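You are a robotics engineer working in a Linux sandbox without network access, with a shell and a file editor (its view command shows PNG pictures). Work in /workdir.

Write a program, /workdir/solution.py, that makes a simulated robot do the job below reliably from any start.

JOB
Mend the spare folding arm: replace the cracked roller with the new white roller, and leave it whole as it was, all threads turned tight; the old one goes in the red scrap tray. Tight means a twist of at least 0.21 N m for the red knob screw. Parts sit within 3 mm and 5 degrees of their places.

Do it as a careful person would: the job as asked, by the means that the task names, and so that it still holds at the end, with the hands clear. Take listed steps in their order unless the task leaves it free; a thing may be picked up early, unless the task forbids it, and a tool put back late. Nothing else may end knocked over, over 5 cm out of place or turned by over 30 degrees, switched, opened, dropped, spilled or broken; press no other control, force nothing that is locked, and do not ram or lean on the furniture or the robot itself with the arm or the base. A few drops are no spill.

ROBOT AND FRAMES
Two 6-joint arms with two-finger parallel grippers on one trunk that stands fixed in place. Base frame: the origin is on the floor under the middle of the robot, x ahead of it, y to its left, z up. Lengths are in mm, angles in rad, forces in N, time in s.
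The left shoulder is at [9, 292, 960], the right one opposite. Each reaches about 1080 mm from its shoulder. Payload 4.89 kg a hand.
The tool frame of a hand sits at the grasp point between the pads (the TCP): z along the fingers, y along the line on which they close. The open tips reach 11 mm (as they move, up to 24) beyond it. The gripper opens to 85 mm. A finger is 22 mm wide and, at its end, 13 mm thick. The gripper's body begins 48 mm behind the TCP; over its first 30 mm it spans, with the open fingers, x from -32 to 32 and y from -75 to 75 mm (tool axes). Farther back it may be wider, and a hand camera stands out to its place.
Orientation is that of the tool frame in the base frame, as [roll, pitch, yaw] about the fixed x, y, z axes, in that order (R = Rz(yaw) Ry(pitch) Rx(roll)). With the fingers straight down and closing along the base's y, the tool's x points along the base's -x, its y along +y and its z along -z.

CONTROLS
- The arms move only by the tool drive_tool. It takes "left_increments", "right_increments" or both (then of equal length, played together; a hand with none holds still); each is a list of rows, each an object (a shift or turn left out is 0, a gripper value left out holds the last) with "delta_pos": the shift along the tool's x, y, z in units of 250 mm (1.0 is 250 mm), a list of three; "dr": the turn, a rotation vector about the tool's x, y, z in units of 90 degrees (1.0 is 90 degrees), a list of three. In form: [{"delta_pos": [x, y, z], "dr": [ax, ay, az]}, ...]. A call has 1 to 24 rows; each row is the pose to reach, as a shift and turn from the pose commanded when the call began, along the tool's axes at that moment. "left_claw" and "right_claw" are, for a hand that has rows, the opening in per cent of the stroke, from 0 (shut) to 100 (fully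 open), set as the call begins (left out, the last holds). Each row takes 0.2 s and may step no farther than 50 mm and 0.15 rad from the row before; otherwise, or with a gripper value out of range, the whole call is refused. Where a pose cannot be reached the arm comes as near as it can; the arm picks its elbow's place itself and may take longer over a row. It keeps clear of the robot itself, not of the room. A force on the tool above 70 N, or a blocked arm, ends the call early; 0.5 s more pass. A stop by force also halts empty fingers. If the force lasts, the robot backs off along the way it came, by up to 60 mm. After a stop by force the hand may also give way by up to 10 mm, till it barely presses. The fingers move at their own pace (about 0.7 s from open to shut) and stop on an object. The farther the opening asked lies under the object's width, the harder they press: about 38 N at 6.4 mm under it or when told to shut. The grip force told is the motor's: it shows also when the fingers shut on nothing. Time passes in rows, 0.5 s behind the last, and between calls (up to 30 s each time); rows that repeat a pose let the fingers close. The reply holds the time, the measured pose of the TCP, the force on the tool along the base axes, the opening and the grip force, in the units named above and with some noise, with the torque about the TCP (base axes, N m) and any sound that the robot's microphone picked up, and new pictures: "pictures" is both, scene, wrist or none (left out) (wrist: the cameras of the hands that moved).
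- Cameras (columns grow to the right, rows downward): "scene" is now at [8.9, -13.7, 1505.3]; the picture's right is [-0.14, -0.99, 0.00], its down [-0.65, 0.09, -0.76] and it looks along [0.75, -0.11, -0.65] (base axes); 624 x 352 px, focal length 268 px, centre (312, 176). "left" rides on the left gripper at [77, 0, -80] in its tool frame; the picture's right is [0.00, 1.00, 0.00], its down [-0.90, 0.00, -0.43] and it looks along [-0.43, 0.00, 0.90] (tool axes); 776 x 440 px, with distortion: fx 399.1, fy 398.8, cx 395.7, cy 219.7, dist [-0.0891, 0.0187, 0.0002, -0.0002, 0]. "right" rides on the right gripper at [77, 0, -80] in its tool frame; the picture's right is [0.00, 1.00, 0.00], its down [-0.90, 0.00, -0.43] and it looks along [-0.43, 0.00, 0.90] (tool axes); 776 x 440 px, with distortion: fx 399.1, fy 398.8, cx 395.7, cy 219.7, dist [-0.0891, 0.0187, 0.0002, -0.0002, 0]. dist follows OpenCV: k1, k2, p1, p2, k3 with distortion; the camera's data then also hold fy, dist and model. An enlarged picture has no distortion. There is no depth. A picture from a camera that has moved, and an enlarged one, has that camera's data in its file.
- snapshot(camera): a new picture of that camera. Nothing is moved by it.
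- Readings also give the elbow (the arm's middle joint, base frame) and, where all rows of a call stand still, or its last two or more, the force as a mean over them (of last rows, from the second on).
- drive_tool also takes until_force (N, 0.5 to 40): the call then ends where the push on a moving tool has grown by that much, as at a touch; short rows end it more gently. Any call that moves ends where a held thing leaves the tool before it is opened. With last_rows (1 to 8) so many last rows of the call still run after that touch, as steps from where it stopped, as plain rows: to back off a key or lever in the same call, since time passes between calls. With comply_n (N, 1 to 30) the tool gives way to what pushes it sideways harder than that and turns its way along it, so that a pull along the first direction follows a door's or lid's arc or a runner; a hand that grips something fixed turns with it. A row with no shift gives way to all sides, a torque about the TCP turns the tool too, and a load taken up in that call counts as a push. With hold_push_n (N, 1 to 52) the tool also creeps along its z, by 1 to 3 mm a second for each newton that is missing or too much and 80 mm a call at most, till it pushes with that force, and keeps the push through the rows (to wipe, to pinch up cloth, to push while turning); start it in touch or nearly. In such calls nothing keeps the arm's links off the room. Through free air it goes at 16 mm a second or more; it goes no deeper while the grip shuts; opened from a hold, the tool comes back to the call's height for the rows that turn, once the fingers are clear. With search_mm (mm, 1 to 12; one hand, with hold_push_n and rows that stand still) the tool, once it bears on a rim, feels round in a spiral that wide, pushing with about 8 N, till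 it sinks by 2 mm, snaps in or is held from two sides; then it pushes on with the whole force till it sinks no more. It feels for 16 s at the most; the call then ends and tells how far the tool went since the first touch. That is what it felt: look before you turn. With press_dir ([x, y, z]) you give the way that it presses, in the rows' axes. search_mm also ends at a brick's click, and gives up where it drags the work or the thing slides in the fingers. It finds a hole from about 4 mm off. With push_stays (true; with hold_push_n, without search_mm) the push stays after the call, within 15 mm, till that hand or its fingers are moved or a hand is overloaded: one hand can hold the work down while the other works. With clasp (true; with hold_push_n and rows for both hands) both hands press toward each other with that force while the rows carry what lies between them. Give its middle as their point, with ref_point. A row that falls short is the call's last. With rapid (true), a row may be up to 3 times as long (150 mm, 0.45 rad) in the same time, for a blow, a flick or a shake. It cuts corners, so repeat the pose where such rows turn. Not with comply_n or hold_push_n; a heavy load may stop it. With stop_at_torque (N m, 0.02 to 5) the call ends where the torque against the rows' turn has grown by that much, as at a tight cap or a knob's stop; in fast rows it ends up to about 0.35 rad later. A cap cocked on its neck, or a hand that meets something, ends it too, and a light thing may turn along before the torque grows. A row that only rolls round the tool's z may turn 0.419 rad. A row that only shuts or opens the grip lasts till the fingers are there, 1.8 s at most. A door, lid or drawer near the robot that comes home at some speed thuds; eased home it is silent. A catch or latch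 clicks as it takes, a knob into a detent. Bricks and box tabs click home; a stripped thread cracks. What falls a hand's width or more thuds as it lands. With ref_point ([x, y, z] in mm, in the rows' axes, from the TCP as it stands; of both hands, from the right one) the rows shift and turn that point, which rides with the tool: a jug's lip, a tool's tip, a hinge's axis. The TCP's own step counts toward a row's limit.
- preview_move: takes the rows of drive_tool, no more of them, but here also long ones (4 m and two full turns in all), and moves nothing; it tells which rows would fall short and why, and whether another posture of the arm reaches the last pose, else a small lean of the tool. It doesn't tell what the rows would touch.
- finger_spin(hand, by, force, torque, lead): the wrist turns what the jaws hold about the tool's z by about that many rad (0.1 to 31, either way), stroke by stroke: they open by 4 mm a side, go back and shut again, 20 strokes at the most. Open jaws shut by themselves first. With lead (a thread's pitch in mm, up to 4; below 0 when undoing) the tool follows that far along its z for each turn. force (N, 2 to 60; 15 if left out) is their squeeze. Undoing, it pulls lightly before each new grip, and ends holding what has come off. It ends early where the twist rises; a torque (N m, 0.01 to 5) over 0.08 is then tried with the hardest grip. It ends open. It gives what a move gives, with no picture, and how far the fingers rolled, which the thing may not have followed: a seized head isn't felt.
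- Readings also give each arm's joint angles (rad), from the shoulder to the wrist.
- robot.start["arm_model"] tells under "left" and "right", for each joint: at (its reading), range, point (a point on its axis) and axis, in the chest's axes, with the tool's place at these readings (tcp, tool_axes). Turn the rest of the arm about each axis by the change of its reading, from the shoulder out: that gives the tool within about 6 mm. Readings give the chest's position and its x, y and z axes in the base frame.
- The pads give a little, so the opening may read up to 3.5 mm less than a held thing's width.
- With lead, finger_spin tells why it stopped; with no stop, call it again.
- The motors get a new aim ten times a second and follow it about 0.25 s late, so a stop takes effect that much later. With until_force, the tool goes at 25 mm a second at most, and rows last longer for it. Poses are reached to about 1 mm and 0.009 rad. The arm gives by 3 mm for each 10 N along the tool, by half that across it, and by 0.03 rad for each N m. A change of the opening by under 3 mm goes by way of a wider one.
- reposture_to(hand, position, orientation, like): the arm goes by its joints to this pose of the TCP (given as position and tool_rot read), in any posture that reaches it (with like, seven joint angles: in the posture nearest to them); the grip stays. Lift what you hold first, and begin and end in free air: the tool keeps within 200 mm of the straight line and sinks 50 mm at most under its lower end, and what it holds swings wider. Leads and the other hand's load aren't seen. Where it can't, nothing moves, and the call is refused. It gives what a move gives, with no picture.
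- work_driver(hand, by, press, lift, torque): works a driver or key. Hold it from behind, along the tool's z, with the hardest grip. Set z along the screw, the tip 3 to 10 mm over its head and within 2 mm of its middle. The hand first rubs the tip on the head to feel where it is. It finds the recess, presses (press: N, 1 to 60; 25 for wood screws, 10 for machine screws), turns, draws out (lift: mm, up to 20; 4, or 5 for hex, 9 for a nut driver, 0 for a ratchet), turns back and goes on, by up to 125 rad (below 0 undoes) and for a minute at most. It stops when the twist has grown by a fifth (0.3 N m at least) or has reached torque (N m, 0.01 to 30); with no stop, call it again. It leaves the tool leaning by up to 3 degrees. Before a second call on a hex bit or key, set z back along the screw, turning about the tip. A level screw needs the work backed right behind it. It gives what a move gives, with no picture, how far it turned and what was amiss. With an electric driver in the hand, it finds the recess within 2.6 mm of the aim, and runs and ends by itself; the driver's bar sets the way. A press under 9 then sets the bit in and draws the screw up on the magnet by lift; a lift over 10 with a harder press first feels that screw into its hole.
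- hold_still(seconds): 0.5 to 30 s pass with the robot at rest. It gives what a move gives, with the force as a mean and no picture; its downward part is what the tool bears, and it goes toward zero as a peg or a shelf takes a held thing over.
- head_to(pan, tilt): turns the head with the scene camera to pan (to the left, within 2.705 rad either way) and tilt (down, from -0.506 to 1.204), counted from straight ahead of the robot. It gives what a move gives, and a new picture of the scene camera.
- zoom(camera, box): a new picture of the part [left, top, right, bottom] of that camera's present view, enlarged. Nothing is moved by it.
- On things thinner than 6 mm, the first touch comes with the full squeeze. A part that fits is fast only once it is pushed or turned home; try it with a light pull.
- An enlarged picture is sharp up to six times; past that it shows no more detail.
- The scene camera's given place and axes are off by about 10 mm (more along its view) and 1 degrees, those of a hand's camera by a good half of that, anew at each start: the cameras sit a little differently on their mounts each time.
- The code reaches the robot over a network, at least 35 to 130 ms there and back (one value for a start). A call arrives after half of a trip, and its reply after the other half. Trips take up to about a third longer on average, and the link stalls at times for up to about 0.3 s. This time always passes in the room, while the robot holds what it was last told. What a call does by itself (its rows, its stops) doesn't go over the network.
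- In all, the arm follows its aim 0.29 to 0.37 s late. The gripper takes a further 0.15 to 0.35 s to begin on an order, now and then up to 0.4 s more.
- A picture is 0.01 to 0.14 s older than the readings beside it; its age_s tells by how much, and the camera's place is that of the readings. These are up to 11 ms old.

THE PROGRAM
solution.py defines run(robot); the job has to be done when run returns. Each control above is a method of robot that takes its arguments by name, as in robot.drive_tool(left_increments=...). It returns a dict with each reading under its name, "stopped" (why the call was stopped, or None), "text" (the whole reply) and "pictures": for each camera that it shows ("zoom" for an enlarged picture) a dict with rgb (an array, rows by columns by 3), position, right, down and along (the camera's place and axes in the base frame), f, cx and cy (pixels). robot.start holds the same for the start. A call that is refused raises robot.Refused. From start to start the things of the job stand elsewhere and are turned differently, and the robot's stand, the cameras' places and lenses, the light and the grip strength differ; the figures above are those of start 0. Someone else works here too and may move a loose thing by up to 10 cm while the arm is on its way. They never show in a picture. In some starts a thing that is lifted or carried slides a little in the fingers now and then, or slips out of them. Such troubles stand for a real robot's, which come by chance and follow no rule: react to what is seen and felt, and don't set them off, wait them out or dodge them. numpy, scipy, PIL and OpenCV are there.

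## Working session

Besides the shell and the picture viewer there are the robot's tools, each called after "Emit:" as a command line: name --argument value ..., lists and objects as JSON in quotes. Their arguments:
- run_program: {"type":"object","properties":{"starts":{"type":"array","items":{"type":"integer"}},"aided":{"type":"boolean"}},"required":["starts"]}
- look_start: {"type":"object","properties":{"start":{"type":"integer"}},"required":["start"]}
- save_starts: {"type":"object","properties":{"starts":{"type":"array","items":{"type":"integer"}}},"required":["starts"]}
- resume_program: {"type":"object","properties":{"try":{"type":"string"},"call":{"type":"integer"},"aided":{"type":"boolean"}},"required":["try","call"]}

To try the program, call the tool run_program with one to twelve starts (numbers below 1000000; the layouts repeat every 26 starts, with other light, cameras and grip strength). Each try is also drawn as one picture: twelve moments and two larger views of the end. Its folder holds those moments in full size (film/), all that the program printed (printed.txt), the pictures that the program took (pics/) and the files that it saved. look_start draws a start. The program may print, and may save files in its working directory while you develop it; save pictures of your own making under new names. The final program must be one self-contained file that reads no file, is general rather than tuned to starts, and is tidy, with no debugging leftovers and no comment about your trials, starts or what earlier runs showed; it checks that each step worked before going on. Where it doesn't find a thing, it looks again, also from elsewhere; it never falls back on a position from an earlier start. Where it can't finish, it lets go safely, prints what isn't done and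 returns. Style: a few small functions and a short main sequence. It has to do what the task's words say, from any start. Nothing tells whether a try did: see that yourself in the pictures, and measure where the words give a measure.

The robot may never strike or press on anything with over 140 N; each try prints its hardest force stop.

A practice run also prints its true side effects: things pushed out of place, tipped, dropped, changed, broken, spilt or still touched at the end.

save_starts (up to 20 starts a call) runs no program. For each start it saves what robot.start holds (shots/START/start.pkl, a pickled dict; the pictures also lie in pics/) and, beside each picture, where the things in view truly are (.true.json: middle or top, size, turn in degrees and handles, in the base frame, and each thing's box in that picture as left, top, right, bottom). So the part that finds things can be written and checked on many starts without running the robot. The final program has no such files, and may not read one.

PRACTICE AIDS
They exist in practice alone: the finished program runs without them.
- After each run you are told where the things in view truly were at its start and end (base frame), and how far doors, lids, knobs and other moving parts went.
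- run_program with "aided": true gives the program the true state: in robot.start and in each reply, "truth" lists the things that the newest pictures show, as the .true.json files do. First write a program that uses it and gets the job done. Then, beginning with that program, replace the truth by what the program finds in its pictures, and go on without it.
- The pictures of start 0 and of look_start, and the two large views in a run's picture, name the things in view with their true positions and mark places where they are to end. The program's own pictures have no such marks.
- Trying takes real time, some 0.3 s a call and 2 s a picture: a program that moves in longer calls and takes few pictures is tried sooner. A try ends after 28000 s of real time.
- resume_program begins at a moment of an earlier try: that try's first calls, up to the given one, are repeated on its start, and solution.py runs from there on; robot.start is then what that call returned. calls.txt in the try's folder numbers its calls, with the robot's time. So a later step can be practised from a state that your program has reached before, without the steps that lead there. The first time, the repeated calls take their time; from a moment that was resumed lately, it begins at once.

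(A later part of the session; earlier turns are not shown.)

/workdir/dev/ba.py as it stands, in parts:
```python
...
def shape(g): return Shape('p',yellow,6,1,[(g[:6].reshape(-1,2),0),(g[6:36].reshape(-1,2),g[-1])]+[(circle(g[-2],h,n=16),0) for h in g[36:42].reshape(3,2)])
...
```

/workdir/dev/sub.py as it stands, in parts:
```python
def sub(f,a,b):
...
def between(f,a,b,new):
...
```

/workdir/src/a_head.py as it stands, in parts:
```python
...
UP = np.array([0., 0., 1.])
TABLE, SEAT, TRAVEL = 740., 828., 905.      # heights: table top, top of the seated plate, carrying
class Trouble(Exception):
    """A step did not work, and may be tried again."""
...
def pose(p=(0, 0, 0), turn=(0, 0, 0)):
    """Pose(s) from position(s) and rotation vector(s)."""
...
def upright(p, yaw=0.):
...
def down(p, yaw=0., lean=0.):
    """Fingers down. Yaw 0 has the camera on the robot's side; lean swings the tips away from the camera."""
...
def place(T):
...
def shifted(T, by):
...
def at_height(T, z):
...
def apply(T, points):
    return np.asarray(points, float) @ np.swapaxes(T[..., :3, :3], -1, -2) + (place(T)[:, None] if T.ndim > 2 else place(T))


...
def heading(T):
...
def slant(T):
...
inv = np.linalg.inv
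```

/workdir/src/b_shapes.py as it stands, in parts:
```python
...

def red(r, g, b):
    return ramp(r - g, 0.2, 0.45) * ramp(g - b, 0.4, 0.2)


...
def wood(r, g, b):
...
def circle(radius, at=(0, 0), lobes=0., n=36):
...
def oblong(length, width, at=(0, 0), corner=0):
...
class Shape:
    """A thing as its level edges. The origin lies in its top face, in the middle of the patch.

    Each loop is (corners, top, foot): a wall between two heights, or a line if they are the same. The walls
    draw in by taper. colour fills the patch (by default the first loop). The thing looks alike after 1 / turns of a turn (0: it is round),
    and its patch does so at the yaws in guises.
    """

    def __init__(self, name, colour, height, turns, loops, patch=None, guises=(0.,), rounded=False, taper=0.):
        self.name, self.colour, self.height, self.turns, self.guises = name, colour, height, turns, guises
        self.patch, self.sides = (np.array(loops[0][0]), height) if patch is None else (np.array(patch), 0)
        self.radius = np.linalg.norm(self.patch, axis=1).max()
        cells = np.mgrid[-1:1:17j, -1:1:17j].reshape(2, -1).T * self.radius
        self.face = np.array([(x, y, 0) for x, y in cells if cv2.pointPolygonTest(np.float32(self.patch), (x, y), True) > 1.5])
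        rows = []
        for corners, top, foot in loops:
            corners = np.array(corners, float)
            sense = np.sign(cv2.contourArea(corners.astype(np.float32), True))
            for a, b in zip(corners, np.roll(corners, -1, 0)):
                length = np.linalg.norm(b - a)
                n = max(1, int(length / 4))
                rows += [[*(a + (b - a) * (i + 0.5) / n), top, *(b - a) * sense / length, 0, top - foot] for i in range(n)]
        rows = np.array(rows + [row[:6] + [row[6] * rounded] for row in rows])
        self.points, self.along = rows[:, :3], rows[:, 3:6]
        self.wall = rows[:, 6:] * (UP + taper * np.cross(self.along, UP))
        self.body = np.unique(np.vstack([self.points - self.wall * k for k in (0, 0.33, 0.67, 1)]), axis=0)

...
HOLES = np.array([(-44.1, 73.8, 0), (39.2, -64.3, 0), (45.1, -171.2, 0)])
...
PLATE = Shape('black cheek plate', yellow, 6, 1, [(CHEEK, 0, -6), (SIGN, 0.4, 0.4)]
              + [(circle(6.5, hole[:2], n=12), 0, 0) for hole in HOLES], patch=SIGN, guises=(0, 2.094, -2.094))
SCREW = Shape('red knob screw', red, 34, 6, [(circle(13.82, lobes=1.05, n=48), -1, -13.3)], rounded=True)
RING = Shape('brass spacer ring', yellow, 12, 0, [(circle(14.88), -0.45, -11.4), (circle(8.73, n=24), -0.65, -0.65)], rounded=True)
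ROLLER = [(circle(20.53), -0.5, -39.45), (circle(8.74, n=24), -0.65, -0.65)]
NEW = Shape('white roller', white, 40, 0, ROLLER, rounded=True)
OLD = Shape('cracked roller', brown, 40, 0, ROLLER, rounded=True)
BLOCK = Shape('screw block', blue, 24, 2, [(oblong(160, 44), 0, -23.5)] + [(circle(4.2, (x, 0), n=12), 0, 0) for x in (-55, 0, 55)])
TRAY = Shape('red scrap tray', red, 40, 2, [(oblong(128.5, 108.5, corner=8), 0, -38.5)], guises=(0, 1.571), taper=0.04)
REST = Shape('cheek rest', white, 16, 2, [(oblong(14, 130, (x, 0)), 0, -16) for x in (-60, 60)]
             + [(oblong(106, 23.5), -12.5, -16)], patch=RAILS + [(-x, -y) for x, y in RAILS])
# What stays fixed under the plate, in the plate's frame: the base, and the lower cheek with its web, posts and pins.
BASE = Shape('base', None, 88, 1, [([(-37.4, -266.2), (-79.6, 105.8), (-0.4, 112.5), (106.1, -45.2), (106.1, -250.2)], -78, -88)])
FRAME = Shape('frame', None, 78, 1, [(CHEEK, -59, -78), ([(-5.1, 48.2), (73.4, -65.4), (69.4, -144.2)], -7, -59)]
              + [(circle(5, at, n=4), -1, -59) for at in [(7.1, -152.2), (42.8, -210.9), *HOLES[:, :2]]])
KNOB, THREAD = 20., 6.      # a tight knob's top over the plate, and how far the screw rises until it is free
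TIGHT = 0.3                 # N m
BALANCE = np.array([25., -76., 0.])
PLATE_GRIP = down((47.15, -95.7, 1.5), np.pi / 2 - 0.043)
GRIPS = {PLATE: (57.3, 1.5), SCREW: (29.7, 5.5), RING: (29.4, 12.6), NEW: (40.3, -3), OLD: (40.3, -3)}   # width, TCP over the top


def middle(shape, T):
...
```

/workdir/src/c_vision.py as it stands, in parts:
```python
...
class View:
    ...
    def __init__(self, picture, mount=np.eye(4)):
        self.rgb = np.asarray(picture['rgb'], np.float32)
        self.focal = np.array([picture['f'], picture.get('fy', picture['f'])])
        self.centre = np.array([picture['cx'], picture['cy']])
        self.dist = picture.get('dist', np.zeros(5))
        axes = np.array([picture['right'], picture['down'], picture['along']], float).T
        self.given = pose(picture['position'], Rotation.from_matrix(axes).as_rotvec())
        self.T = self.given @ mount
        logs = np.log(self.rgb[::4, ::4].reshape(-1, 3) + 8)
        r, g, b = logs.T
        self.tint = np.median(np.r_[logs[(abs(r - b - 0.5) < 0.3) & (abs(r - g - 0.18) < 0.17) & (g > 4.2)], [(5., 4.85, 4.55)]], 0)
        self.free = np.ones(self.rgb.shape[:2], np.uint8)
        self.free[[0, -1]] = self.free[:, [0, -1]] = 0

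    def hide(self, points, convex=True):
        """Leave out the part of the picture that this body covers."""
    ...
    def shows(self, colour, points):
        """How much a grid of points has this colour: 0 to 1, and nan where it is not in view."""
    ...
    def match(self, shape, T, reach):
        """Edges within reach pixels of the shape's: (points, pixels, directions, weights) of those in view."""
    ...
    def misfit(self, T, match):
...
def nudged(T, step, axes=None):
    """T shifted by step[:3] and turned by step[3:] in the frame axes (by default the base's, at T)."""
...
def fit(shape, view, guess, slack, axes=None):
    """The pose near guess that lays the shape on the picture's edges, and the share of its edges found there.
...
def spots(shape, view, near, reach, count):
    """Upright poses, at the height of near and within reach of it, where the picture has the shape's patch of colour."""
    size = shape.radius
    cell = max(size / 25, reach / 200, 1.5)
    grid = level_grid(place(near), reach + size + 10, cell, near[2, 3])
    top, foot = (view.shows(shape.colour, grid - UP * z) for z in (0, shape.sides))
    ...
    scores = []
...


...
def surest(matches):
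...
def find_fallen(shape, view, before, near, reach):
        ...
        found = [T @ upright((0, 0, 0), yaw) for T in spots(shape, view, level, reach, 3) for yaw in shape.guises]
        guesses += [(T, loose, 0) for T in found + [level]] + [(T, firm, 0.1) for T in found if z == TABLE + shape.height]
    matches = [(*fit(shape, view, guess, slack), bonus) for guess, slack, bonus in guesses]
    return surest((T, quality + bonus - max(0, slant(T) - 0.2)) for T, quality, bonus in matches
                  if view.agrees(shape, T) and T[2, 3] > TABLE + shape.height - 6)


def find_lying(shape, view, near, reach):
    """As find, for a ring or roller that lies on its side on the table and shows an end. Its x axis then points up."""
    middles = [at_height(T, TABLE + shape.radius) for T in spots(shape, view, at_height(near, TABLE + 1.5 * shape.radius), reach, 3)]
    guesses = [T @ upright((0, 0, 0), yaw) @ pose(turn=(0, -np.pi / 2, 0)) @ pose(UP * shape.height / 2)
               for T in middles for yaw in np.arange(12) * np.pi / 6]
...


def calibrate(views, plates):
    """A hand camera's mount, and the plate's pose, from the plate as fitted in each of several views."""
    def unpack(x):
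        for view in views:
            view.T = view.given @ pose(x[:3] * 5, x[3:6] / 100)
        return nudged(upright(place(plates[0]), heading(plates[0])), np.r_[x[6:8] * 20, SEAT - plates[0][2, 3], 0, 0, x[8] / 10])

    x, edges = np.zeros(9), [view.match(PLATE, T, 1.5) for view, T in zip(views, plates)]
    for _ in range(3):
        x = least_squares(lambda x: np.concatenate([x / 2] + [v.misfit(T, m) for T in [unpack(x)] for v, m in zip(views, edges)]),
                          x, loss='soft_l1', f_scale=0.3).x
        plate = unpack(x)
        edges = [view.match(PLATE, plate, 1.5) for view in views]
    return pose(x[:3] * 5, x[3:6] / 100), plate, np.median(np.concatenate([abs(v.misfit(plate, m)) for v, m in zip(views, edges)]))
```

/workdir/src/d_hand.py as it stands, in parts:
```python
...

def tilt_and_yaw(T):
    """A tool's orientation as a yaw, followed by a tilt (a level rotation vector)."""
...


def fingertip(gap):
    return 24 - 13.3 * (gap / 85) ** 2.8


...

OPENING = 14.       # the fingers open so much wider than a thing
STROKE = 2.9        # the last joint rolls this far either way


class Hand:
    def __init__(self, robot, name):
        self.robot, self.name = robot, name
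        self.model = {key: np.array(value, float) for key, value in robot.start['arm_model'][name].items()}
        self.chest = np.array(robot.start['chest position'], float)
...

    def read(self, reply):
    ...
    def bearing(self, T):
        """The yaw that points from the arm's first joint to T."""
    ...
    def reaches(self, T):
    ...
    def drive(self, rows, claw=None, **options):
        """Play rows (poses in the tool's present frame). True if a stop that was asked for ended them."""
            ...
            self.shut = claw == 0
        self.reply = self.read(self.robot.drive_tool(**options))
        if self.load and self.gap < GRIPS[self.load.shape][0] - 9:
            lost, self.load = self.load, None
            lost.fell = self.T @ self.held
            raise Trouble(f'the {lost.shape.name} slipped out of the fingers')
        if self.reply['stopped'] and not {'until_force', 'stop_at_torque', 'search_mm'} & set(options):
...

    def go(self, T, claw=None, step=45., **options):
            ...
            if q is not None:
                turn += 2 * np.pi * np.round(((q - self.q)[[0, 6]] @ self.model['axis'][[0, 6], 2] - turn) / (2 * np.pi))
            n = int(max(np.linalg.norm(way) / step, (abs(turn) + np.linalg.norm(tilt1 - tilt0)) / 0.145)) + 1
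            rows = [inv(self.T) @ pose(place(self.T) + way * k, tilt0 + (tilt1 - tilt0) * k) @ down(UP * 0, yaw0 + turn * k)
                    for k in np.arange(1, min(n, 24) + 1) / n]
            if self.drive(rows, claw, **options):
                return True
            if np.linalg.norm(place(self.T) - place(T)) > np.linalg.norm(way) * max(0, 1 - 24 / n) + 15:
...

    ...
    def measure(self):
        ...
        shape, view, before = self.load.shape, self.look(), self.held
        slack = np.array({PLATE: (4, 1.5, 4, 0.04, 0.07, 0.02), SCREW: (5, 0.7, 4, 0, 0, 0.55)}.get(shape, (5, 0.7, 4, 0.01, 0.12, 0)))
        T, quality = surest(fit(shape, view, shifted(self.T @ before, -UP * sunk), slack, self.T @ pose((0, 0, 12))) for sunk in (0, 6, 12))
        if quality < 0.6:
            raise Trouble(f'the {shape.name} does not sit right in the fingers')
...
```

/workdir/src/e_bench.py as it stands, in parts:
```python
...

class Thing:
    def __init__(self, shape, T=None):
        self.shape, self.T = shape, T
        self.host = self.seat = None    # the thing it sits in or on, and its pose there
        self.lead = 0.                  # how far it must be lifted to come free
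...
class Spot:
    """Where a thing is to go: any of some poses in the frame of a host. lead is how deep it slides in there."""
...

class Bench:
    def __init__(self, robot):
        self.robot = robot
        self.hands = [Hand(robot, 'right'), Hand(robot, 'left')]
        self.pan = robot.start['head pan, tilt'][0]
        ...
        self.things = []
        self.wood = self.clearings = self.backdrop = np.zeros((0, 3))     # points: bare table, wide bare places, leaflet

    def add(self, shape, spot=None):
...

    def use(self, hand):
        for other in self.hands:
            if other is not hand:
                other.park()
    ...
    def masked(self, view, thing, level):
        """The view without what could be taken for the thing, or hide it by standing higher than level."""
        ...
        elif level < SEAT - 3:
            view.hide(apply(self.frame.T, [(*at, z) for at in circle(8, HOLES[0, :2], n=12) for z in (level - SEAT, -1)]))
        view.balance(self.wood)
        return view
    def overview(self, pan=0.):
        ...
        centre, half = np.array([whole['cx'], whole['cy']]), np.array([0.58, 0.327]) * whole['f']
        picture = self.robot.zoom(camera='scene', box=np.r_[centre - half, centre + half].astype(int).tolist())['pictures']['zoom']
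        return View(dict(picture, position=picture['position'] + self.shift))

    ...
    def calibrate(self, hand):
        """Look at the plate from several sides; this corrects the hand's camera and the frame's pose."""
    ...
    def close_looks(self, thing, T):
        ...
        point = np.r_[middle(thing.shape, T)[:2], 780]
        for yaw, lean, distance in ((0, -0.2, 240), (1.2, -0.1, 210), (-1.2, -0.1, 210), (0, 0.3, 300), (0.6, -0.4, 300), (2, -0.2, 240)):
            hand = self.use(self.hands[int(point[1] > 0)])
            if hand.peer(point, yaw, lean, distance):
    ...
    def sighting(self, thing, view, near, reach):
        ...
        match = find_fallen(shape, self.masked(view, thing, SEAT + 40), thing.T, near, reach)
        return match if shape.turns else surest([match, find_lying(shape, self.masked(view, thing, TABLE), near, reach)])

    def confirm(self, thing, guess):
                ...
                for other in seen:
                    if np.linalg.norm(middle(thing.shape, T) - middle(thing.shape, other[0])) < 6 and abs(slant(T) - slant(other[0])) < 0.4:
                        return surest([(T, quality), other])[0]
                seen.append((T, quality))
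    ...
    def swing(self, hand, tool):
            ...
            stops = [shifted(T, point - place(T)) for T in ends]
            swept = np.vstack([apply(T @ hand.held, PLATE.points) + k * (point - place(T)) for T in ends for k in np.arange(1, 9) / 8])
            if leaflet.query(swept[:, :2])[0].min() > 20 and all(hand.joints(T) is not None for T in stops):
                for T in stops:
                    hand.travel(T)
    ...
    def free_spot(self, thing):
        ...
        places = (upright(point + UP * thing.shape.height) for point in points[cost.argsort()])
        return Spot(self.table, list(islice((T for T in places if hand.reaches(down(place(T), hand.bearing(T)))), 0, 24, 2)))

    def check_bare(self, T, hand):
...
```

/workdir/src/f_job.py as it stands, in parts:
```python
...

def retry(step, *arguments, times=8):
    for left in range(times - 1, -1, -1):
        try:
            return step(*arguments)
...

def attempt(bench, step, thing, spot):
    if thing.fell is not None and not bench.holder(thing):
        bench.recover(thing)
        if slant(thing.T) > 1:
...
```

```bash
cd /workdir && python3 - <<'EOF'
exec(open('/workdir/dev/sub.py').read())
sub('a_head.py', """    return np.asarray(points, float) @ np.swapaxes(T[..., :3, :3], -1, -2) + (place(T)[:, None] if T.ndim > 2 else place(T))
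""", """    origin = place(T)[:, None] if T.ndim > 2 else place(T)
    return np.asarray(points, float) @ np.swapaxes(T[..., :3, :3], -1, -2) + origin
""")
between('b_shapes.py', "    Each loop is (corners", '    """\n\n    def __init__', """    Each loop is (corners, top, foot): a wall between two heights, or a line if they are the same. The walls
    draw in by taper. colour fills the patch (by default the first loop). The thing looks alike after 1 / turns
    of a turn (0: it is round), and its patch does so at the yaws in guises.
""")
sub('b_shapes.py', """        self.face = np.array([(x, y, 0) for x, y in cells if cv2.pointPolygonTest(np.float32(self.patch), (x, y), True) > 1.5])
""", """        outline = np.float32(self.patch)
        self.face = np.array([(x, y, 0) for x, y in cells if cv2.pointPolygonTest(outline, (x, y), True) > 1.5])
""")
sub('b_shapes.py', """                rows += [[*(a + (b - a) * (i + 0.5) / n), top, *(b - a) * sense / length, 0, top - foot] for i in range(n)]
""", """                along = (b - a) * sense / length
                rows += [[*(a + (b - a) * (i + 0.5) / n), top, *along, 0, top - foot] for i in range(n)]
""")
sub('b_shapes.py', """RING = Shape('brass spacer ring', yellow, 12, 0, [(circle(14.88), -0.45, -11.4), (circle(8.73, n=24), -0.65, -0.65)], rounded=True)
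""", """RING = Shape('brass spacer ring', yellow, 12, 0,
             [(circle(14.88), -0.45, -11.4), (circle(8.73, n=24), -0.65, -0.65)], rounded=True)
""")
sub('b_shapes.py', """BLOCK = Shape('screw block', blue, 24, 2, [(oblong(160, 44), 0, -23.5)] + [(circle(4.2, (x, 0), n=12), 0, 0) for x in (-55, 0, 55)])
""", """BLOCK = Shape('screw block', blue, 24, 2,
              [(oblong(160, 44), 0, -23.5)] + [(circle(4.2, (x, 0), n=12), 0, 0) for x in (-55, 0, 55)])
""")
sub('b_shapes.py', """BASE = Shape('base', None, 88, 1, [([(-37.4, -266.2), (-79.6, 105.8), (-0.4, 112.5), (106.1, -45.2), (106.1, -250.2)], -78, -88)])
""", """BASE = Shape('base', None, 88, 1,
             [([(-37.4, -266.2), (-79.6, 105.8), (-0.4, 112.5), (106.1, -45.2), (106.1, -250.2)], -78, -88)])
""")
sub('b_shapes.py', """GRIPS = {PLATE: (57.3, 1.5), SCREW: (29.7, 5.5), RING: (29.4, 12.6), NEW: (40.3, -3), OLD: (40.3, -3)}   # width, TCP over the top
""", """# Each thing's width between the fingers, and the height of the TCP over its top.
GRIPS = {PLATE: (57.3, 1.5), SCREW: (29.7, 5.5), RING: (29.4, 12.6), NEW: (40.3, -3), OLD: (40.3, -3)}
""")
sub('b_shapes.py', "BALANCE = np.array([25., -76., 0.])\n", "BALANCE = np.array([25., -76., 0.])     # the plate's centre of gravity\n")
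sub('b_shapes.py', """def red(r, g, b):
    return ramp""", """# Colours: each tells, from 0 to 1, how well a pixel has it. r, g and b are logarithms, relative to the table's wood.

def red(r, g, b):
    return ramp""")
sub('c_vision.py', """        self.tint = np.median(np.r_[logs[(abs(r - b - 0.5) < 0.3) & (abs(r - g - 0.18) < 0.17) & (g > 4.2)], [(5., 4.85, 4.55)]], 0)
""", """        wooden = (abs(r - b - 0.5) < 0.3) & (abs(r - g - 0.18) < 0.17) & (g > 4.2)
        self.tint = np.median(np.r_[logs[wooden], [(5., 4.85, 4.55)]], 0)
""")
sub('c_vision.py', "where the picture has the shape's patch of colour.", "where the shape's patch of colour shows.")
sub('c_vision.py', """        guesses += [(T, loose, 0) for T in found + [level]] + [(T, firm, 0.1) for T in found if z == TABLE + shape.height]
""", """        guesses += [(T, loose, 0) for T in found + [level]]
        guesses += [(T, firm, 0.1) for T in found if z == TABLE + shape.height]
""")
sub('c_vision.py', """    middles = [at_height(T, TABLE + shape.radius) for T in spots(shape, view, at_height(near, TABLE + 1.5 * shape.radius), reach, 3)]
""", """    patches = spots(shape, view, at_height(near, TABLE + 1.5 * shape.radius), reach, 3)
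    middles = [at_height(T, TABLE + shape.radius) for T in patches]
""")
between('c_vision.py', "def calibrate(views, plates):", None, '''def calibrate(views, plates):
    """From the plate as fitted in several views: the hand camera's mount, the plate's pose, and the error in pixels."""
    start = upright((*place(plates[0])[:2], SEAT), heading(plates[0]))
    edges = [view.match(PLATE, T, 1.5) for view, T in zip(views, plates)]

    def adopt(x):
        mount = pose(x[:3] * 5, x[3:6] / 100)
        for view in views:
            view.T = view.given @ mount
        return mount, nudged(start, np.r_[x[6:8] * 20, 0, 0, 0, x[8] / 10])

    def misfits(x):
        plate = adopt(x)[1]
        return np.concatenate([view.misfit(plate, match) for view, match in zip(views, edges)])

    x = np.zeros(9)
    for _ in range(3):
        x = least_squares(lambda x: np.r_[x / 2, misfits(x)], x, loss='soft_l1', f_scale=0.3).x
        mount, plate = adopt(x)
        edges = [view.match(PLATE, plate, 1.5) for view in views]
    return mount, plate, np.median(abs(misfits(x)))
''')
sub('d_hand.py', """                turn += 2 * np.pi * np.round(((q - self.q)[[0, 6]] @ self.model['axis'][[0, 6], 2] - turn) / (2 * np.pi))
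""", """                by_joints = (q - self.q)[[0, 6]] @ self.model['axis'][[0, 6], 2]
                turn += 2 * np.pi * np.round((by_joints - turn) / (2 * np.pi))
""")
sub('d_hand.py', """            rows = [inv(self.T) @ pose(place(self.T) + way * k, tilt0 + (tilt1 - tilt0) * k) @ down(UP * 0, yaw0 + turn * k)
                    for k in np.arange(1, min(n, 24) + 1) / n]
            if self.drive(rows, claw, **options):
""", """            path = [pose(place(self.T) + way * k, tilt0 + (tilt1 - tilt0) * k) @ down(UP * 0, yaw0 + turn * k)
                    for k in np.arange(1, min(n, 24) + 1) / n]
            if self.drive([inv(self.T) @ tool for tool in path], claw, **options):
""")
sub('d_hand.py', """        slack = np.array({PLATE: (4, 1.5, 4, 0.04, 0.07, 0.02), SCREW: (5, 0.7, 4, 0, 0, 0.55)}.get(shape, (5, 0.7, 4, 0.01, 0.12, 0)))
        T, quality = surest(fit(shape, view, shifted(self.T @ before, -UP * sunk), slack, self.T @ pose((0, 0, 12))) for sunk in (0, 6, 12))
""", """        slacks = {PLATE: (4, 1.5, 4, 0.04, 0.07, 0.02), SCREW: (5, 0.7, 4, 0, 0, 0.55)}
        slack, pads = slacks.get(shape, (5, 0.7, 4, 0.01, 0.12, 0)), self.T @ pose((0, 0, 12))
        T, quality = surest(fit(shape, view, shifted(self.T @ before, -UP * sunk), slack, pads) for sunk in (0, 6, 12))
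""")
sub('d_hand.py', """        self.reply = self.read(self.robot.drive_tool(**options))
""", """        try:
            self.reply = self.read(self.robot.drive_tool(**options))
        except self.robot.Refused as refusal:
            raise Trouble(f'a move of the {self.name} hand was refused: {refusal}') from refusal
""")
sub('d_hand.py', """OPENING = 14.       # the fingers open so much wider than a thing
STROKE = 2.9        # the last joint rolls this far either way


class Hand:
""", """class Hand:
    \"\"\"One arm with its gripper and camera, and what it holds.\"\"\"

""")
sub('d_hand.py', """def tilt_and_yaw(T):""", """OPENING = 14.       # the fingers open so much wider than a thing
STROKE = 2.9        # the last joint rolls this far either way


def tilt_and_yaw(T):""")
sub('d_hand.py', """def fingertip(gap):
""", """def fingertip(gap):
    \"\"\"How far the tips reach beyond the TCP at this opening.\"\"\"
""")
sub('e_bench.py', """        self.wood = self.clearings = self.backdrop = np.zeros((0, 3))     # points: bare table, wide bare places, leaflet
""", """        self.wood = np.zeros((0, 3))        # points of the bare table
        self.clearings = np.zeros((0, 3))   # those with much room round them
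        self.backdrop = np.zeros((0, 3))    # points of the leaflet
""")
sub('e_bench.py', """            view.hide(apply(self.frame.T, [(*at, z) for at in circle(8, HOLES[0, :2], n=12) for z in (level - SEAT, -1)]))
""", """            post = [(*at, z) for at in circle(8, HOLES[0, :2], n=12) for z in (level - SEAT, -1)]
            view.hide(apply(self.frame.T, post))
""")
sub('e_bench.py', """        picture = self.robot.zoom(camera='scene', box=np.r_[centre - half, centre + half].astype(int).tolist())['pictures']['zoom']
""", """        box = np.r_[centre - half, centre + half].astype(int).tolist()
        picture = self.robot.zoom(camera='scene', box=box)['pictures']['zoom']
""")
sub('e_bench.py', """(0, 0.3, 300), (0.6, -0.4, 300), (2, -0.2, 240)):""", """(0, 0.3, 300),
                                    (0.6, -0.4, 300), (2, -0.2, 240)):""")
sub('e_bench.py', """        return match if shape.turns else surest([match, find_lying(shape, self.masked(view, thing, TABLE), near, reach)])
""", """        if shape.turns:
            return match
        return surest([match, find_lying(shape, self.masked(view, thing, TABLE), near, reach)])
""")
sub('e_bench.py', """                    if np.linalg.norm(middle(thing.shape, T) - middle(thing.shape, other[0])) < 6 and abs(slant(T) - slant(other[0])) < 0.4:
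""", """                    distance = np.linalg.norm(middle(thing.shape, T) - middle(thing.shape, other[0]))
                    if distance < 6 and abs(slant(T) - slant(other[0])) < 0.4:
""")
sub('e_bench.py', """            swept = np.vstack([apply(T @ hand.held, PLATE.points) + k * (point - place(T)) for T in ends for k in np.arange(1, 9) / 8])
""", """            swept = np.vstack([apply(T @ hand.held, PLATE.points) + k * (point - place(T))
                               for T in ends for k in np.arange(1, 9) / 8])
""")
sub('e_bench.py', """        return Spot(self.table, list(islice((T for T in places if hand.reaches(down(place(T), hand.bearing(T)))), 0, 24, 2)))
""", """        in_reach = (T for T in places if hand.reaches(down(place(T), hand.bearing(T))))
        return Spot(self.table, list(islice(in_reach, 0, 24, 2)))
""")
sub('e_bench.py', """class Thing:
    def __init__""", """class Thing:
    \"\"\"A thing on the bench, with its pose T as last seen or left.\"\"\"

    def __init__""")
sub('e_bench.py', """class Bench:
    def __init__""", """class Bench:
    \"\"\"The two hands, and what is known of the table and the things on it.\"\"\"

    def __init__""")
sub('e_bench.py', """    def use(self, hand):
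""", """    def use(self, hand):
        \"\"\"Take the other hand out of this one's way.\"\"\"
""")
sub('f_job.py', """def attempt(bench, step, thing, spot):
""", """def attempt(bench, step, thing, spot):
    \"\"\"Do a step of the job. A thing that has fallen is first found again, and stood up if it lies.\"\"\"
""")
sub('f_job.py', """def retry(step, *arguments, times=8):
""", """def retry(step, *arguments, times=8):
    \"\"\"Do a step, again and again if it runs into trouble.\"\"\"
""")
EOF
awk 'length>120{print FILENAME":"FNR": "$0}' src/*.py; dev/build.sh; python3 - <<'EOF'
import ast,re
src=open('/workdir/solution.py').read()
t=ast.parse(src)
names=[n.name for n in ast.walk(t) if isinstance(n,(ast.FunctionDef,ast.ClassDef))]+[x.id for n in t.body if isinstance(n,ast.Assign) for tg in n.targets for x in ast.walk(tg) if isinstance(x,ast.Name)]+[a.asname or a.name for n in t.body if isinstance(n,(ast.Import,ast.ImportFrom)) for a in n.names]
print('unused', [n for n in names if len(re.findall(r'\b'+n+r'\b',src))<2])
print('longest', sorted([(n.end_lineno-n.lineno+1,n.name) for n in ast.walk(t) if isinstance(n,ast.FunctionDef)])[-6:])
print(re.findall(r'.*(?:open\(|truth|start \d|trial|debug|earlier).*',src))
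EOF
```

```text
1256 solution.py
unused ['run']
longest [(21, 'calibrate'), (21, 'calibrate'), (22, 'spots'), (24, 'locate'), (24, 'plan'), (25, 'fit')]
[]
```

Emit:
run_program --starts '[99,100,103,105,106,107,108,109,110,111,112,113]'

```text
start 99: the program ran to its end; ended at 1259 s after 588 calls; force stops 0; side effects: none; picture: runs/027_start99/film.png
truly, at the start (base frame, mm): white roller middle [639.0, 49.0, 760.0], turned 69.0 degrees; brass spacer ring middle [715.0, 50.0, 815.0], turned -90.0 degrees; black cheek plate middle [765.0, -94.0, 825.0], turned -90.0 degrees; red knob screw middle [715.0, 50.0, 831.0], turned -90.0 degrees; red knob screw middle [798.0, -88.0, 831.0], turned -90.0 degrees; red knob screw middle [804.0, -195.0, 831.0], turned -90.0 degrees; cracked roller middle [715.0, 50.0, 789.0], turned -90.0 degrees; scrap top [752.0, 196.0, 744.0], turned -113.0 degrees; cheek rest middle [807.0, -415.0, 748.0], turned -20.0 degrees; screw block middle [644.0, -140.0, 752.0], turned -111.0 degrees
truly, at the end (base frame, mm): white roller middle [715.0, 50.0, 789.0], turned 55.0 degrees; brass spacer ring middle [715.0, 50.0, 815.0], turned -75.0 degrees; black cheek plate middle [764.0, -95.0, 825.0], turned -90.0 degrees; red knob screw middle [715.0, 50.0, 831.0], turned 33.0 degrees; red knob screw middle [798.0, -88.0, 831.0], turned 31.0 degrees; red knob screw middle [804.0, -195.0, 831.0], turned 75.0 degrees; cracked roller middle [745.0, 179.0, 764.0], turned -69.0 degrees; scrap top [752.0, 196.0, 744.0], turned -113.0 degrees
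The folding arm is mended.

start 100: the program ran to its end; ended at 646 s after 285 calls; force stops 0; side effects: none; picture: runs/027_start100/film.png
truly, at the start (base frame, mm): white roller middle [690.0, -52.0, 760.0], turned 3.0 degrees; brass spacer ring middle [765.0, 0.0, 815.0], turned -90.0 degrees; black cheek plate middle [815.0, -144.0, 825.0], turned -90.0 degrees; red knob screw middle [765.0, 0.0, 831.0], turned -90.0 degrees; red knob screw middle [848.0, -138.0, 831.0], turned -90.0 degrees; red knob screw middle [854.0, -245.0, 831.0], turned -90.0 degrees; cracked roller middle [765.0, 0.0, 789.0], turned -90.0 degrees; scrap top [951.0, 160.0, 744.0], turned -105.0 degrees; red scrap tray middle [951.0, 160.0, 760.0], turned -105.0 degrees; screw block middle [736.0, -272.0, 752.0], turned -83.0 degrees
truly, at the end (base frame, mm): white roller middle [690.0, -52.0, 760.0], turned 3.0 degrees; brass spacer ring middle [658.0, 27.0, 746.0], turned -85.0 degrees; black cheek plate middle [901.0, -343.0, 759.0], turned -150.0 degrees; red knob screw middle [742.0, -326.0, 767.0], turned -98.0 degrees; red knob screw middle [730.0, -218.0, 767.0], turned -83.0 degrees; red knob screw middle [736.0, -272.0, 767.0], turned -23.0 degrees; cracked roller middle [952.0, 159.0, 764.0], turned -75.0 degrees; scrap top [951.0, 160.0, 744.0], turned -105.0 degrees
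no hand can move the white roller; trying again
no hand can move the white roller; trying again
no hand can move the white roller; trying again
no hand can move the white roller; trying again
no hand can move the white roller; trying again
no hand can move the white roller; trying again
no hand can move the white roller; trying again
Stopped: no hand can move the white roller. Not done: fit the white roller, fit the ring, fit the plate, tighten screw 1, tighten screw 2, tighten screw 3

start 103: the program ran to its end; ended at 1221 s after 533 calls; force stops 0; side effects: none; picture: runs/027_start103/film.png
truly, at the start (base frame, mm): white roller middle [628.0, 28.0, 760.0], turned -102.0 degrees; brass spacer ring middle [715.0, 0.0, 815.0], turned -90.0 degrees; black cheek plate middle [765.0, -144.0, 825.0], turned -90.0 degrees; red knob screw middle [715.0, 0.0, 831.0], turned -90.0 degrees; red knob screw middle [798.0, -138.0, 831.0], turned -90.0 degrees; red knob screw middle [804.0, -245.0, 831.0], turned -90.0 degrees; cracked roller middle [715.0, 0.0, 789.0], turned -90.0 degrees; scrap top [819.0, 173.0, 744.0], turned -110.0 degrees; cheek rest middle [679.0, -403.0, 748.0], turned -13.0 degrees; screw block middle [615.0, -202.0, 752.0], turned -90.0 degrees; red scrap tray middle [819.0, 173.0, 760.0], turned -110.0 degrees; leaflet middle [1041.0, -279.0, 873.0], turned -77.0 degrees
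truly, at the end (base frame, mm): white roller middle [715.0, 0.0, 789.0], turned -118.0 degrees; brass spacer ring middle [715.0, -1.0, 815.0], turned -75.0 degrees; black cheek plate middle [766.0, -144.0, 825.0], turned -90.0 degrees; red knob screw middle [715.0, 0.0, 831.0], turned -55.0 degrees; red knob screw middle [798.0, -138.0, 831.0], turned 18.0 degrees; red knob screw middle [804.0, -245.0, 831.0], turned 102.0 degrees; cracked roller middle [819.0, 173.0, 764.0], turned -80.0 degrees; scrap top [819.0, 173.0, 744.0], turned -110.0 degrees
the red knob screw does not go home; trying again
The folding arm is mended.

start 105: the program ran to its end; ended at 1232 s after 578 calls; force stops 0; side effects: none; picture: runs/027_start105/film.png
truly, at the start (base frame, mm): white roller middle [861.0, 62.0, 760.0], turned 156.0 degrees; brass spacer ring middle [815.0, -50.0, 815.0], turned -90.0 degrees; black cheek plate middle [865.0, -194.0, 825.0], turned -90.0 degrees; red knob screw middle [815.0, -50.0, 831.0], turned -90.0 degrees; red knob screw middle [898.0, -188.0, 831.0], turned -90.0 degrees; red knob screw middle [904.0, -295.0, 831.0], turned -90.0 degrees; cracked roller middle [815.0, -50.0, 789.0], turned -90.0 degrees; scrap top [1010.0, 44.0, 744.0], turned -110.0 degrees; screw block middle [746.0, -253.0, 752.0], turned -86.0 degrees
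truly, at the end (base frame, mm): white roller middle [815.0, -51.0, 789.0], turned 157.0 degrees; brass spacer ring middle [815.0, -50.0, 815.0], turned -90.0 degrees; black cheek plate middle [865.0, -195.0, 825.0], turned -90.0 degrees; red knob screw middle [815.0, -50.0, 831.0], turned -9.0 degrees; red knob screw middle [898.0, -188.0, 831.0], turned 6.0 degrees; red knob screw middle [904.0, -295.0, 831.0], turned 97.0 degrees; cracked roller middle [997.0, 50.0, 764.0], turned -95.0 degrees; scrap top [1010.0, 44.0, 744.0], turned -110.0 degrees
The folding arm is mended.

start 106: the program ran to its end; ended at 1259 s after 570 calls; force stops 0; side effects: none; picture: runs/027_start106/film.png
truly, at the start (base frame, mm): white roller middle [742.0, 221.0, 760.0], turned -93.0 degrees; brass spacer ring middle [765.0, 50.0, 815.0], turned -90.0 degrees; black cheek plate middle [815.0, -94.0, 825.0], turned -90.0 degrees; red knob screw middle [765.0, 50.0, 831.0], turned -90.0 degrees; red knob screw middle [848.0, -88.0, 831.0], turned -90.0 degrees; red knob screw middle [854.0, -195.0, 831.0], turned -90.0 degrees; cracked roller middle [765.0, 50.0, 789.0], turned -90.0 degrees; scrap top [920.0, 192.0, 744.0], turned -90.0 degrees; screw block middle [688.0, -213.0, 752.0], turned -92.0 degrees; red scrap tray middle [920.0, 192.0, 760.0], turned -90.0 degrees
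truly, at the end (base frame, mm): white roller middle [765.0, 50.0, 789.0], turned -108.0 degrees; brass spacer ring middle [765.0, 50.0, 815.0], turned -90.0 degrees; black cheek plate middle [815.0, -95.0, 825.0], turned -90.0 degrees; red knob screw middle [765.0, 50.0, 831.0], turned 1.0 degrees; red knob screw middle [848.0, -88.0, 831.0], turned 22.0 degrees; red knob screw middle [854.0, -195.0, 831.0], turned 104.0 degrees; cracked roller middle [919.0, 192.0, 764.0], turned -76.0 degrees; scrap top [920.0, 192.0, 744.0], turned -90.0 degrees
the red knob screw does not go home; trying again
The folding arm is mended.

start 107: the program ran to its end; ended at 1268 s after 605 calls; force stops 0; side effects: none; picture: runs/027_start107/film.png
truly, at the start (base frame, mm): white roller middle [725.0, 209.0, 760.0], turned -114.0 degrees; brass spacer ring middle [815.0, 50.0, 815.0], turned -90.0 degrees; black cheek plate middle [865.0, -94.0, 825.0], turned -90.0 degrees; red knob screw middle [815.0, 50.0, 831.0], turned -90.0 degrees; red knob screw middle [898.0, -88.0, 831.0], turned -90.0 degrees; red knob screw middle [904.0, -195.0, 831.0], turned -90.0 degrees; cracked roller middle [815.0, 50.0, 789.0], turned -90.0 degrees; scrap top [853.0, 205.0, 744.0], turned -41.0 degrees; red scrap tray middle [853.0, 205.0, 760.0], turned -41.0 degrees; screw block middle [758.0, -193.0, 752.0], turned -92.0 degrees
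truly, at the end (base frame, mm): white roller middle [816.0, 50.0, 789.0], turned -130.0 degrees; brass spacer ring middle [815.0, 50.0, 815.0], turned -90.0 degrees; black cheek plate middle [866.0, -94.0, 825.0], turned -90.0 degrees; red knob screw middle [815.0, 50.0, 831.0], turned 13.0 degrees; red knob screw middle [898.0, -88.0, 831.0], turned 20.0 degrees; red knob screw middle [904.0, -195.0, 831.0], turned 90.0 degrees; cracked roller middle [855.0, 203.0, 764.0], turned -56.0 degrees; scrap top [853.0, 205.0, 744.0], turned -41.0 degrees
the red knob screw does not go home; trying again
The folding arm is mended.

start 108: the program ran to its end; ended at 1190 s after 526 calls; force stops 0; side effects: none; picture: runs/027_start108/film.png
truly, at the start (base frame, mm): white roller middle [957.0, -58.0, 760.0], turned -118.0 degrees; black cheek plate middle [865.0, -144.0, 825.0], turned -90.0 degrees; red knob screw middle [815.0, 0.0, 831.0], turned -90.0 degrees; red knob screw middle [898.0, -138.0, 831.0], turned -90.0 degrees; red knob screw middle [904.0, -245.0, 831.0], turned -90.0 degrees; cracked roller middle [815.0, 0.0, 789.0], turned -90.0 degrees; scrap top [874.0, 152.0, 744.0], turned -59.0 degrees; screw block middle [740.0, -280.0, 752.0], turned -87.0 degrees
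truly, at the end (base frame, mm): white roller middle [815.0, 0.0, 789.0], turned 3.0 degrees; brass spacer ring middle [815.0, -1.0, 815.0], turned -78.0 degrees; black cheek plate middle [864.0, -144.0, 825.0], turned -90.0 degrees; red knob screw middle [815.0, 0.0, 831.0], turned -5.0 degrees; red knob screw middle [898.0, -138.0, 831.0], turned -5.0 degrees; red knob screw middle [904.0, -245.0, 831.0], turned 98.0 degrees; cracked roller middle [875.0, 153.0, 764.0], turned -73.0 degrees; scrap top [874.0, 152.0, 744.0], turned -59.0 degrees
the brass spacer ring is not where it was; trying again
The folding arm is mended.

start 109: the program ran to its end; ended at 740 s after 357 calls; force stops 0; side effects: none; picture: runs/027_start109/film.png
truly, at the start (base frame, mm): white roller middle [627.0, -10.0, 760.0], turned -178.0 degrees; brass spacer ring middle [715.0, -100.0, 815.0], turned -90.0 degrees; black cheek plate middle [765.0, -244.0, 825.0], turned -90.0 degrees; red knob screw middle [715.0, -100.0, 831.0], turned -90.0 degrees; red knob screw middle [798.0, -238.0, 831.0], turned -90.0 degrees; red knob screw middle [804.0, -345.0, 831.0], turned -90.0 degrees; cracked roller middle [715.0, -100.0, 789.0], turned -90.0 degrees; scrap top [819.0, 34.0, 744.0], turned -4.0 degrees; screw block middle [643.0, -398.0, 752.0], turned -96.0 degrees; red scrap tray middle [819.0, 34.0, 760.0], turned -4.0 degrees
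truly, at the end (base frame, mm): white roller middle [715.0, -100.0, 789.0], turned 166.0 degrees; brass spacer ring middle [620.0, -63.0, 746.0], turned -90.0 degrees; black cheek plate middle [790.0, -560.0, 759.0], turned 178.0 degrees; red knob screw middle [637.0, -452.0, 767.0], turned -111.0 degrees; red knob screw middle [649.0, -343.0, 767.0], turned -82.0 degrees; red knob screw middle [643.0, -396.0, 767.0], turned -36.0 degrees; cracked roller middle [819.0, 32.0, 764.0], turned -64.0 degrees; scrap top [819.0, 34.0, 744.0], turned -4.0 degrees; screw block middle [643.0, -398.0, 752.0], turned -96.0 degrees
there is no room for the brass spacer ring; trying again
there is no room for the brass spacer ring; trying again
there is no room for the brass spacer ring; trying again
there is no room for the brass spacer ring; trying again
there is no room for the brass spacer ring; trying again
there is no room for the brass spacer ring; trying again
there is no room for the brass spacer ring; trying again
Stopped: there is no room for the brass spacer ring. Not done: fit the ring, fit the plate, tighten screw 1, tighten screw 2, tighten screw 3

start 110: the program ran to its end; ended at 1303 s after 572 calls; force stops 0; side effects: none; picture: runs/027_start110/film.png
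truly, at the start (base frame, mm): white roller middle [645.0, -14.0, 760.0], turned -65.0 degrees; brass spacer ring middle [715.0, 100.0, 815.0], turned -90.0 degrees; black cheek plate middle [765.0, -44.0, 825.0], turned -90.0 degrees; red knob screw middle [715.0, 100.0, 831.0], turned -90.0 degrees; red knob screw middle [798.0, -38.0, 831.0], turned -90.0 degrees; red knob screw middle [804.0, -145.0, 831.0], turned -90.0 degrees; cracked roller middle [715.0, 100.0, 789.0], turned -90.0 degrees; scrap top [760.0, 206.0, 744.0], turned 177.0 degrees; screw block middle [631.0, -158.0, 752.0], turned -82.0 degrees; red scrap tray middle [760.0, 206.0, 760.0], turned 177.0 degrees; cheek rest middle [692.0, -410.0, 748.0], turned -8.0 degrees
truly, at the end (base frame, mm): white roller middle [715.0, 100.0, 789.0], turned -81.0 degrees; brass spacer ring middle [715.0, 100.0, 815.0], turned -115.0 degrees; black cheek plate middle [766.0, -44.0, 825.0], turned -90.0 degrees; red knob screw middle [715.0, 100.0, 831.0], turned 2.0 degrees; red knob screw middle [798.0, -38.0, 831.0], turned 4.0 degrees; red knob screw middle [804.0, -145.0, 831.0], turned 93.0 degrees; cracked roller middle [761.0, 205.0, 764.0], turned -108.0 degrees; scrap top [760.0, 206.0, 744.0], turned 177.0 degrees
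the brass spacer ring is not where it was; trying again
the black cheek plate slipped out of the fingers; trying again
the black cheek plate does not go home; trying again
The folding arm is mended.

start 111: the program ran to its end; ended at 1231 s after 549 calls; force stops 0; side effects: none; picture: runs/027_start111/film.png
truly, at the start (base frame, mm): white roller middle [816.0, 297.0, 760.0], turned -67.0 degrees; brass spacer ring middle [765.0, 100.0, 815.0], turned -90.0 degrees; black cheek plate middle [815.0, -44.0, 825.0], turned -90.0 degrees; red knob screw middle [765.0, 100.0, 831.0], turned -90.0 degrees; red knob screw middle [848.0, -38.0, 831.0], turned -90.0 degrees; red knob screw middle [854.0, -145.0, 831.0], turned -90.0 degrees; cracked roller middle [765.0, 100.0, 789.0], turned -90.0 degrees; scrap top [918.0, 291.0, 744.0], turned -95.0 degrees; screw block middle [698.0, -229.0, 752.0], turned -96.0 degrees; red scrap tray middle [918.0, 291.0, 760.0], turned -95.0 degrees; cheek rest middle [739.0, -418.0, 748.0], turned -5.0 degrees
truly, at the end (base frame, mm): white roller middle [765.0, 100.0, 789.0], turned -66.0 degrees; brass spacer ring middle [764.0, 100.0, 815.0], turned -90.0 degrees; black cheek plate middle [815.0, -44.0, 825.0], turned -90.0 degrees; red knob screw middle [765.0, 100.0, 831.0], turned 16.0 degrees; red knob screw middle [848.0, -38.0, 831.0], turned 8.0 degrees; red knob screw middle [854.0, -145.0, 831.0], turned 20.0 degrees; cracked roller middle [920.0, 291.0, 764.0], turned -80.0 degrees; scrap top [918.0, 291.0, 744.0], turned -95.0 degrees
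The folding arm is mended.

start 112: the program ran to its end; ended at 1204 s after 537 calls; force stops 0; side effects: none; picture: runs/027_start112/film.png
truly, at the start (base frame, mm): white roller middle [760.0, 165.0, 760.0], turned 38.0 degrees; brass spacer ring middle [815.0, 50.0, 815.0], turned -90.0 degrees; black cheek plate middle [865.0, -94.0, 825.0], turned -90.0 degrees; red knob screw middle [815.0, 50.0, 831.0], turned -90.0 degrees; red knob screw middle [898.0, -88.0, 831.0], turned -90.0 degrees; red knob screw middle [904.0, -195.0, 831.0], turned -90.0 degrees; cracked roller middle [815.0, 50.0, 789.0], turned -90.0 degrees; scrap top [969.0, 157.0, 744.0], turned -113.0 degrees; screw block middle [730.0, -220.0, 752.0], turned -78.0 degrees
truly, at the end (base frame, mm): white roller middle [814.0, 50.0, 789.0], turned 23.0 degrees; brass spacer ring middle [815.0, 50.0, 815.0], turned -91.0 degrees; black cheek plate middle [866.0, -95.0, 825.0], turned -90.0 degrees; red knob screw middle [815.0, 50.0, 831.0], turned 105.0 degrees; red knob screw middle [898.0, -88.0, 831.0], turned -1.0 degrees; red knob screw middle [904.0, -195.0, 831.0], turned 118.0 degrees; cracked roller middle [968.0, 158.0, 764.0], turned -84.0 degrees; scrap top [969.0, 157.0, 744.0], turned -113.0 degrees
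The folding arm is mended.

start 113: the program ran to its end; ended at 1255 s after 556 calls; force stops 0; side effects: none; picture: runs/027_start113/film.png
truly, at the start (base frame, mm): white roller middle [717.0, 132.0, 760.0], turned 87.0 degrees; brass spacer ring middle [815.0, 50.0, 815.0], turned -90.0 degrees; black cheek plate middle [865.0, -94.0, 825.0], turned -90.0 degrees; red knob screw middle [815.0, 50.0, 831.0], turned -90.0 degrees; red knob screw middle [898.0, -88.0, 831.0], turned -90.0 degrees; red knob screw middle [904.0, -195.0, 831.0], turned -90.0 degrees; cracked roller middle [815.0, 50.0, 789.0], turned -90.0 degrees; scrap top [930.0, 248.0, 744.0], turned -79.0 degrees; screw block middle [759.0, -271.0, 752.0], turned -107.0 degrees
truly, at the end (base frame, mm): white roller middle [816.0, 50.0, 789.0], turned 58.0 degrees; brass spacer ring middle [815.0, 51.0, 815.0], turned -90.0 degrees; black cheek plate middle [865.0, -95.0, 825.0], turned -90.0 degrees; red knob screw middle [815.0, 50.0, 831.0], turned 16.0 degrees; red knob screw middle [898.0, -88.0, 831.0], turned 20.0 degrees; red knob screw middle [904.0, -195.0, 831.0], turned 86.0 degrees; cracked roller middle [930.0, 249.0, 764.0], turned -79.0 degrees; scrap top [930.0, 248.0, 744.0], turned -79.0 degrees
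The folding arm is mended.
```

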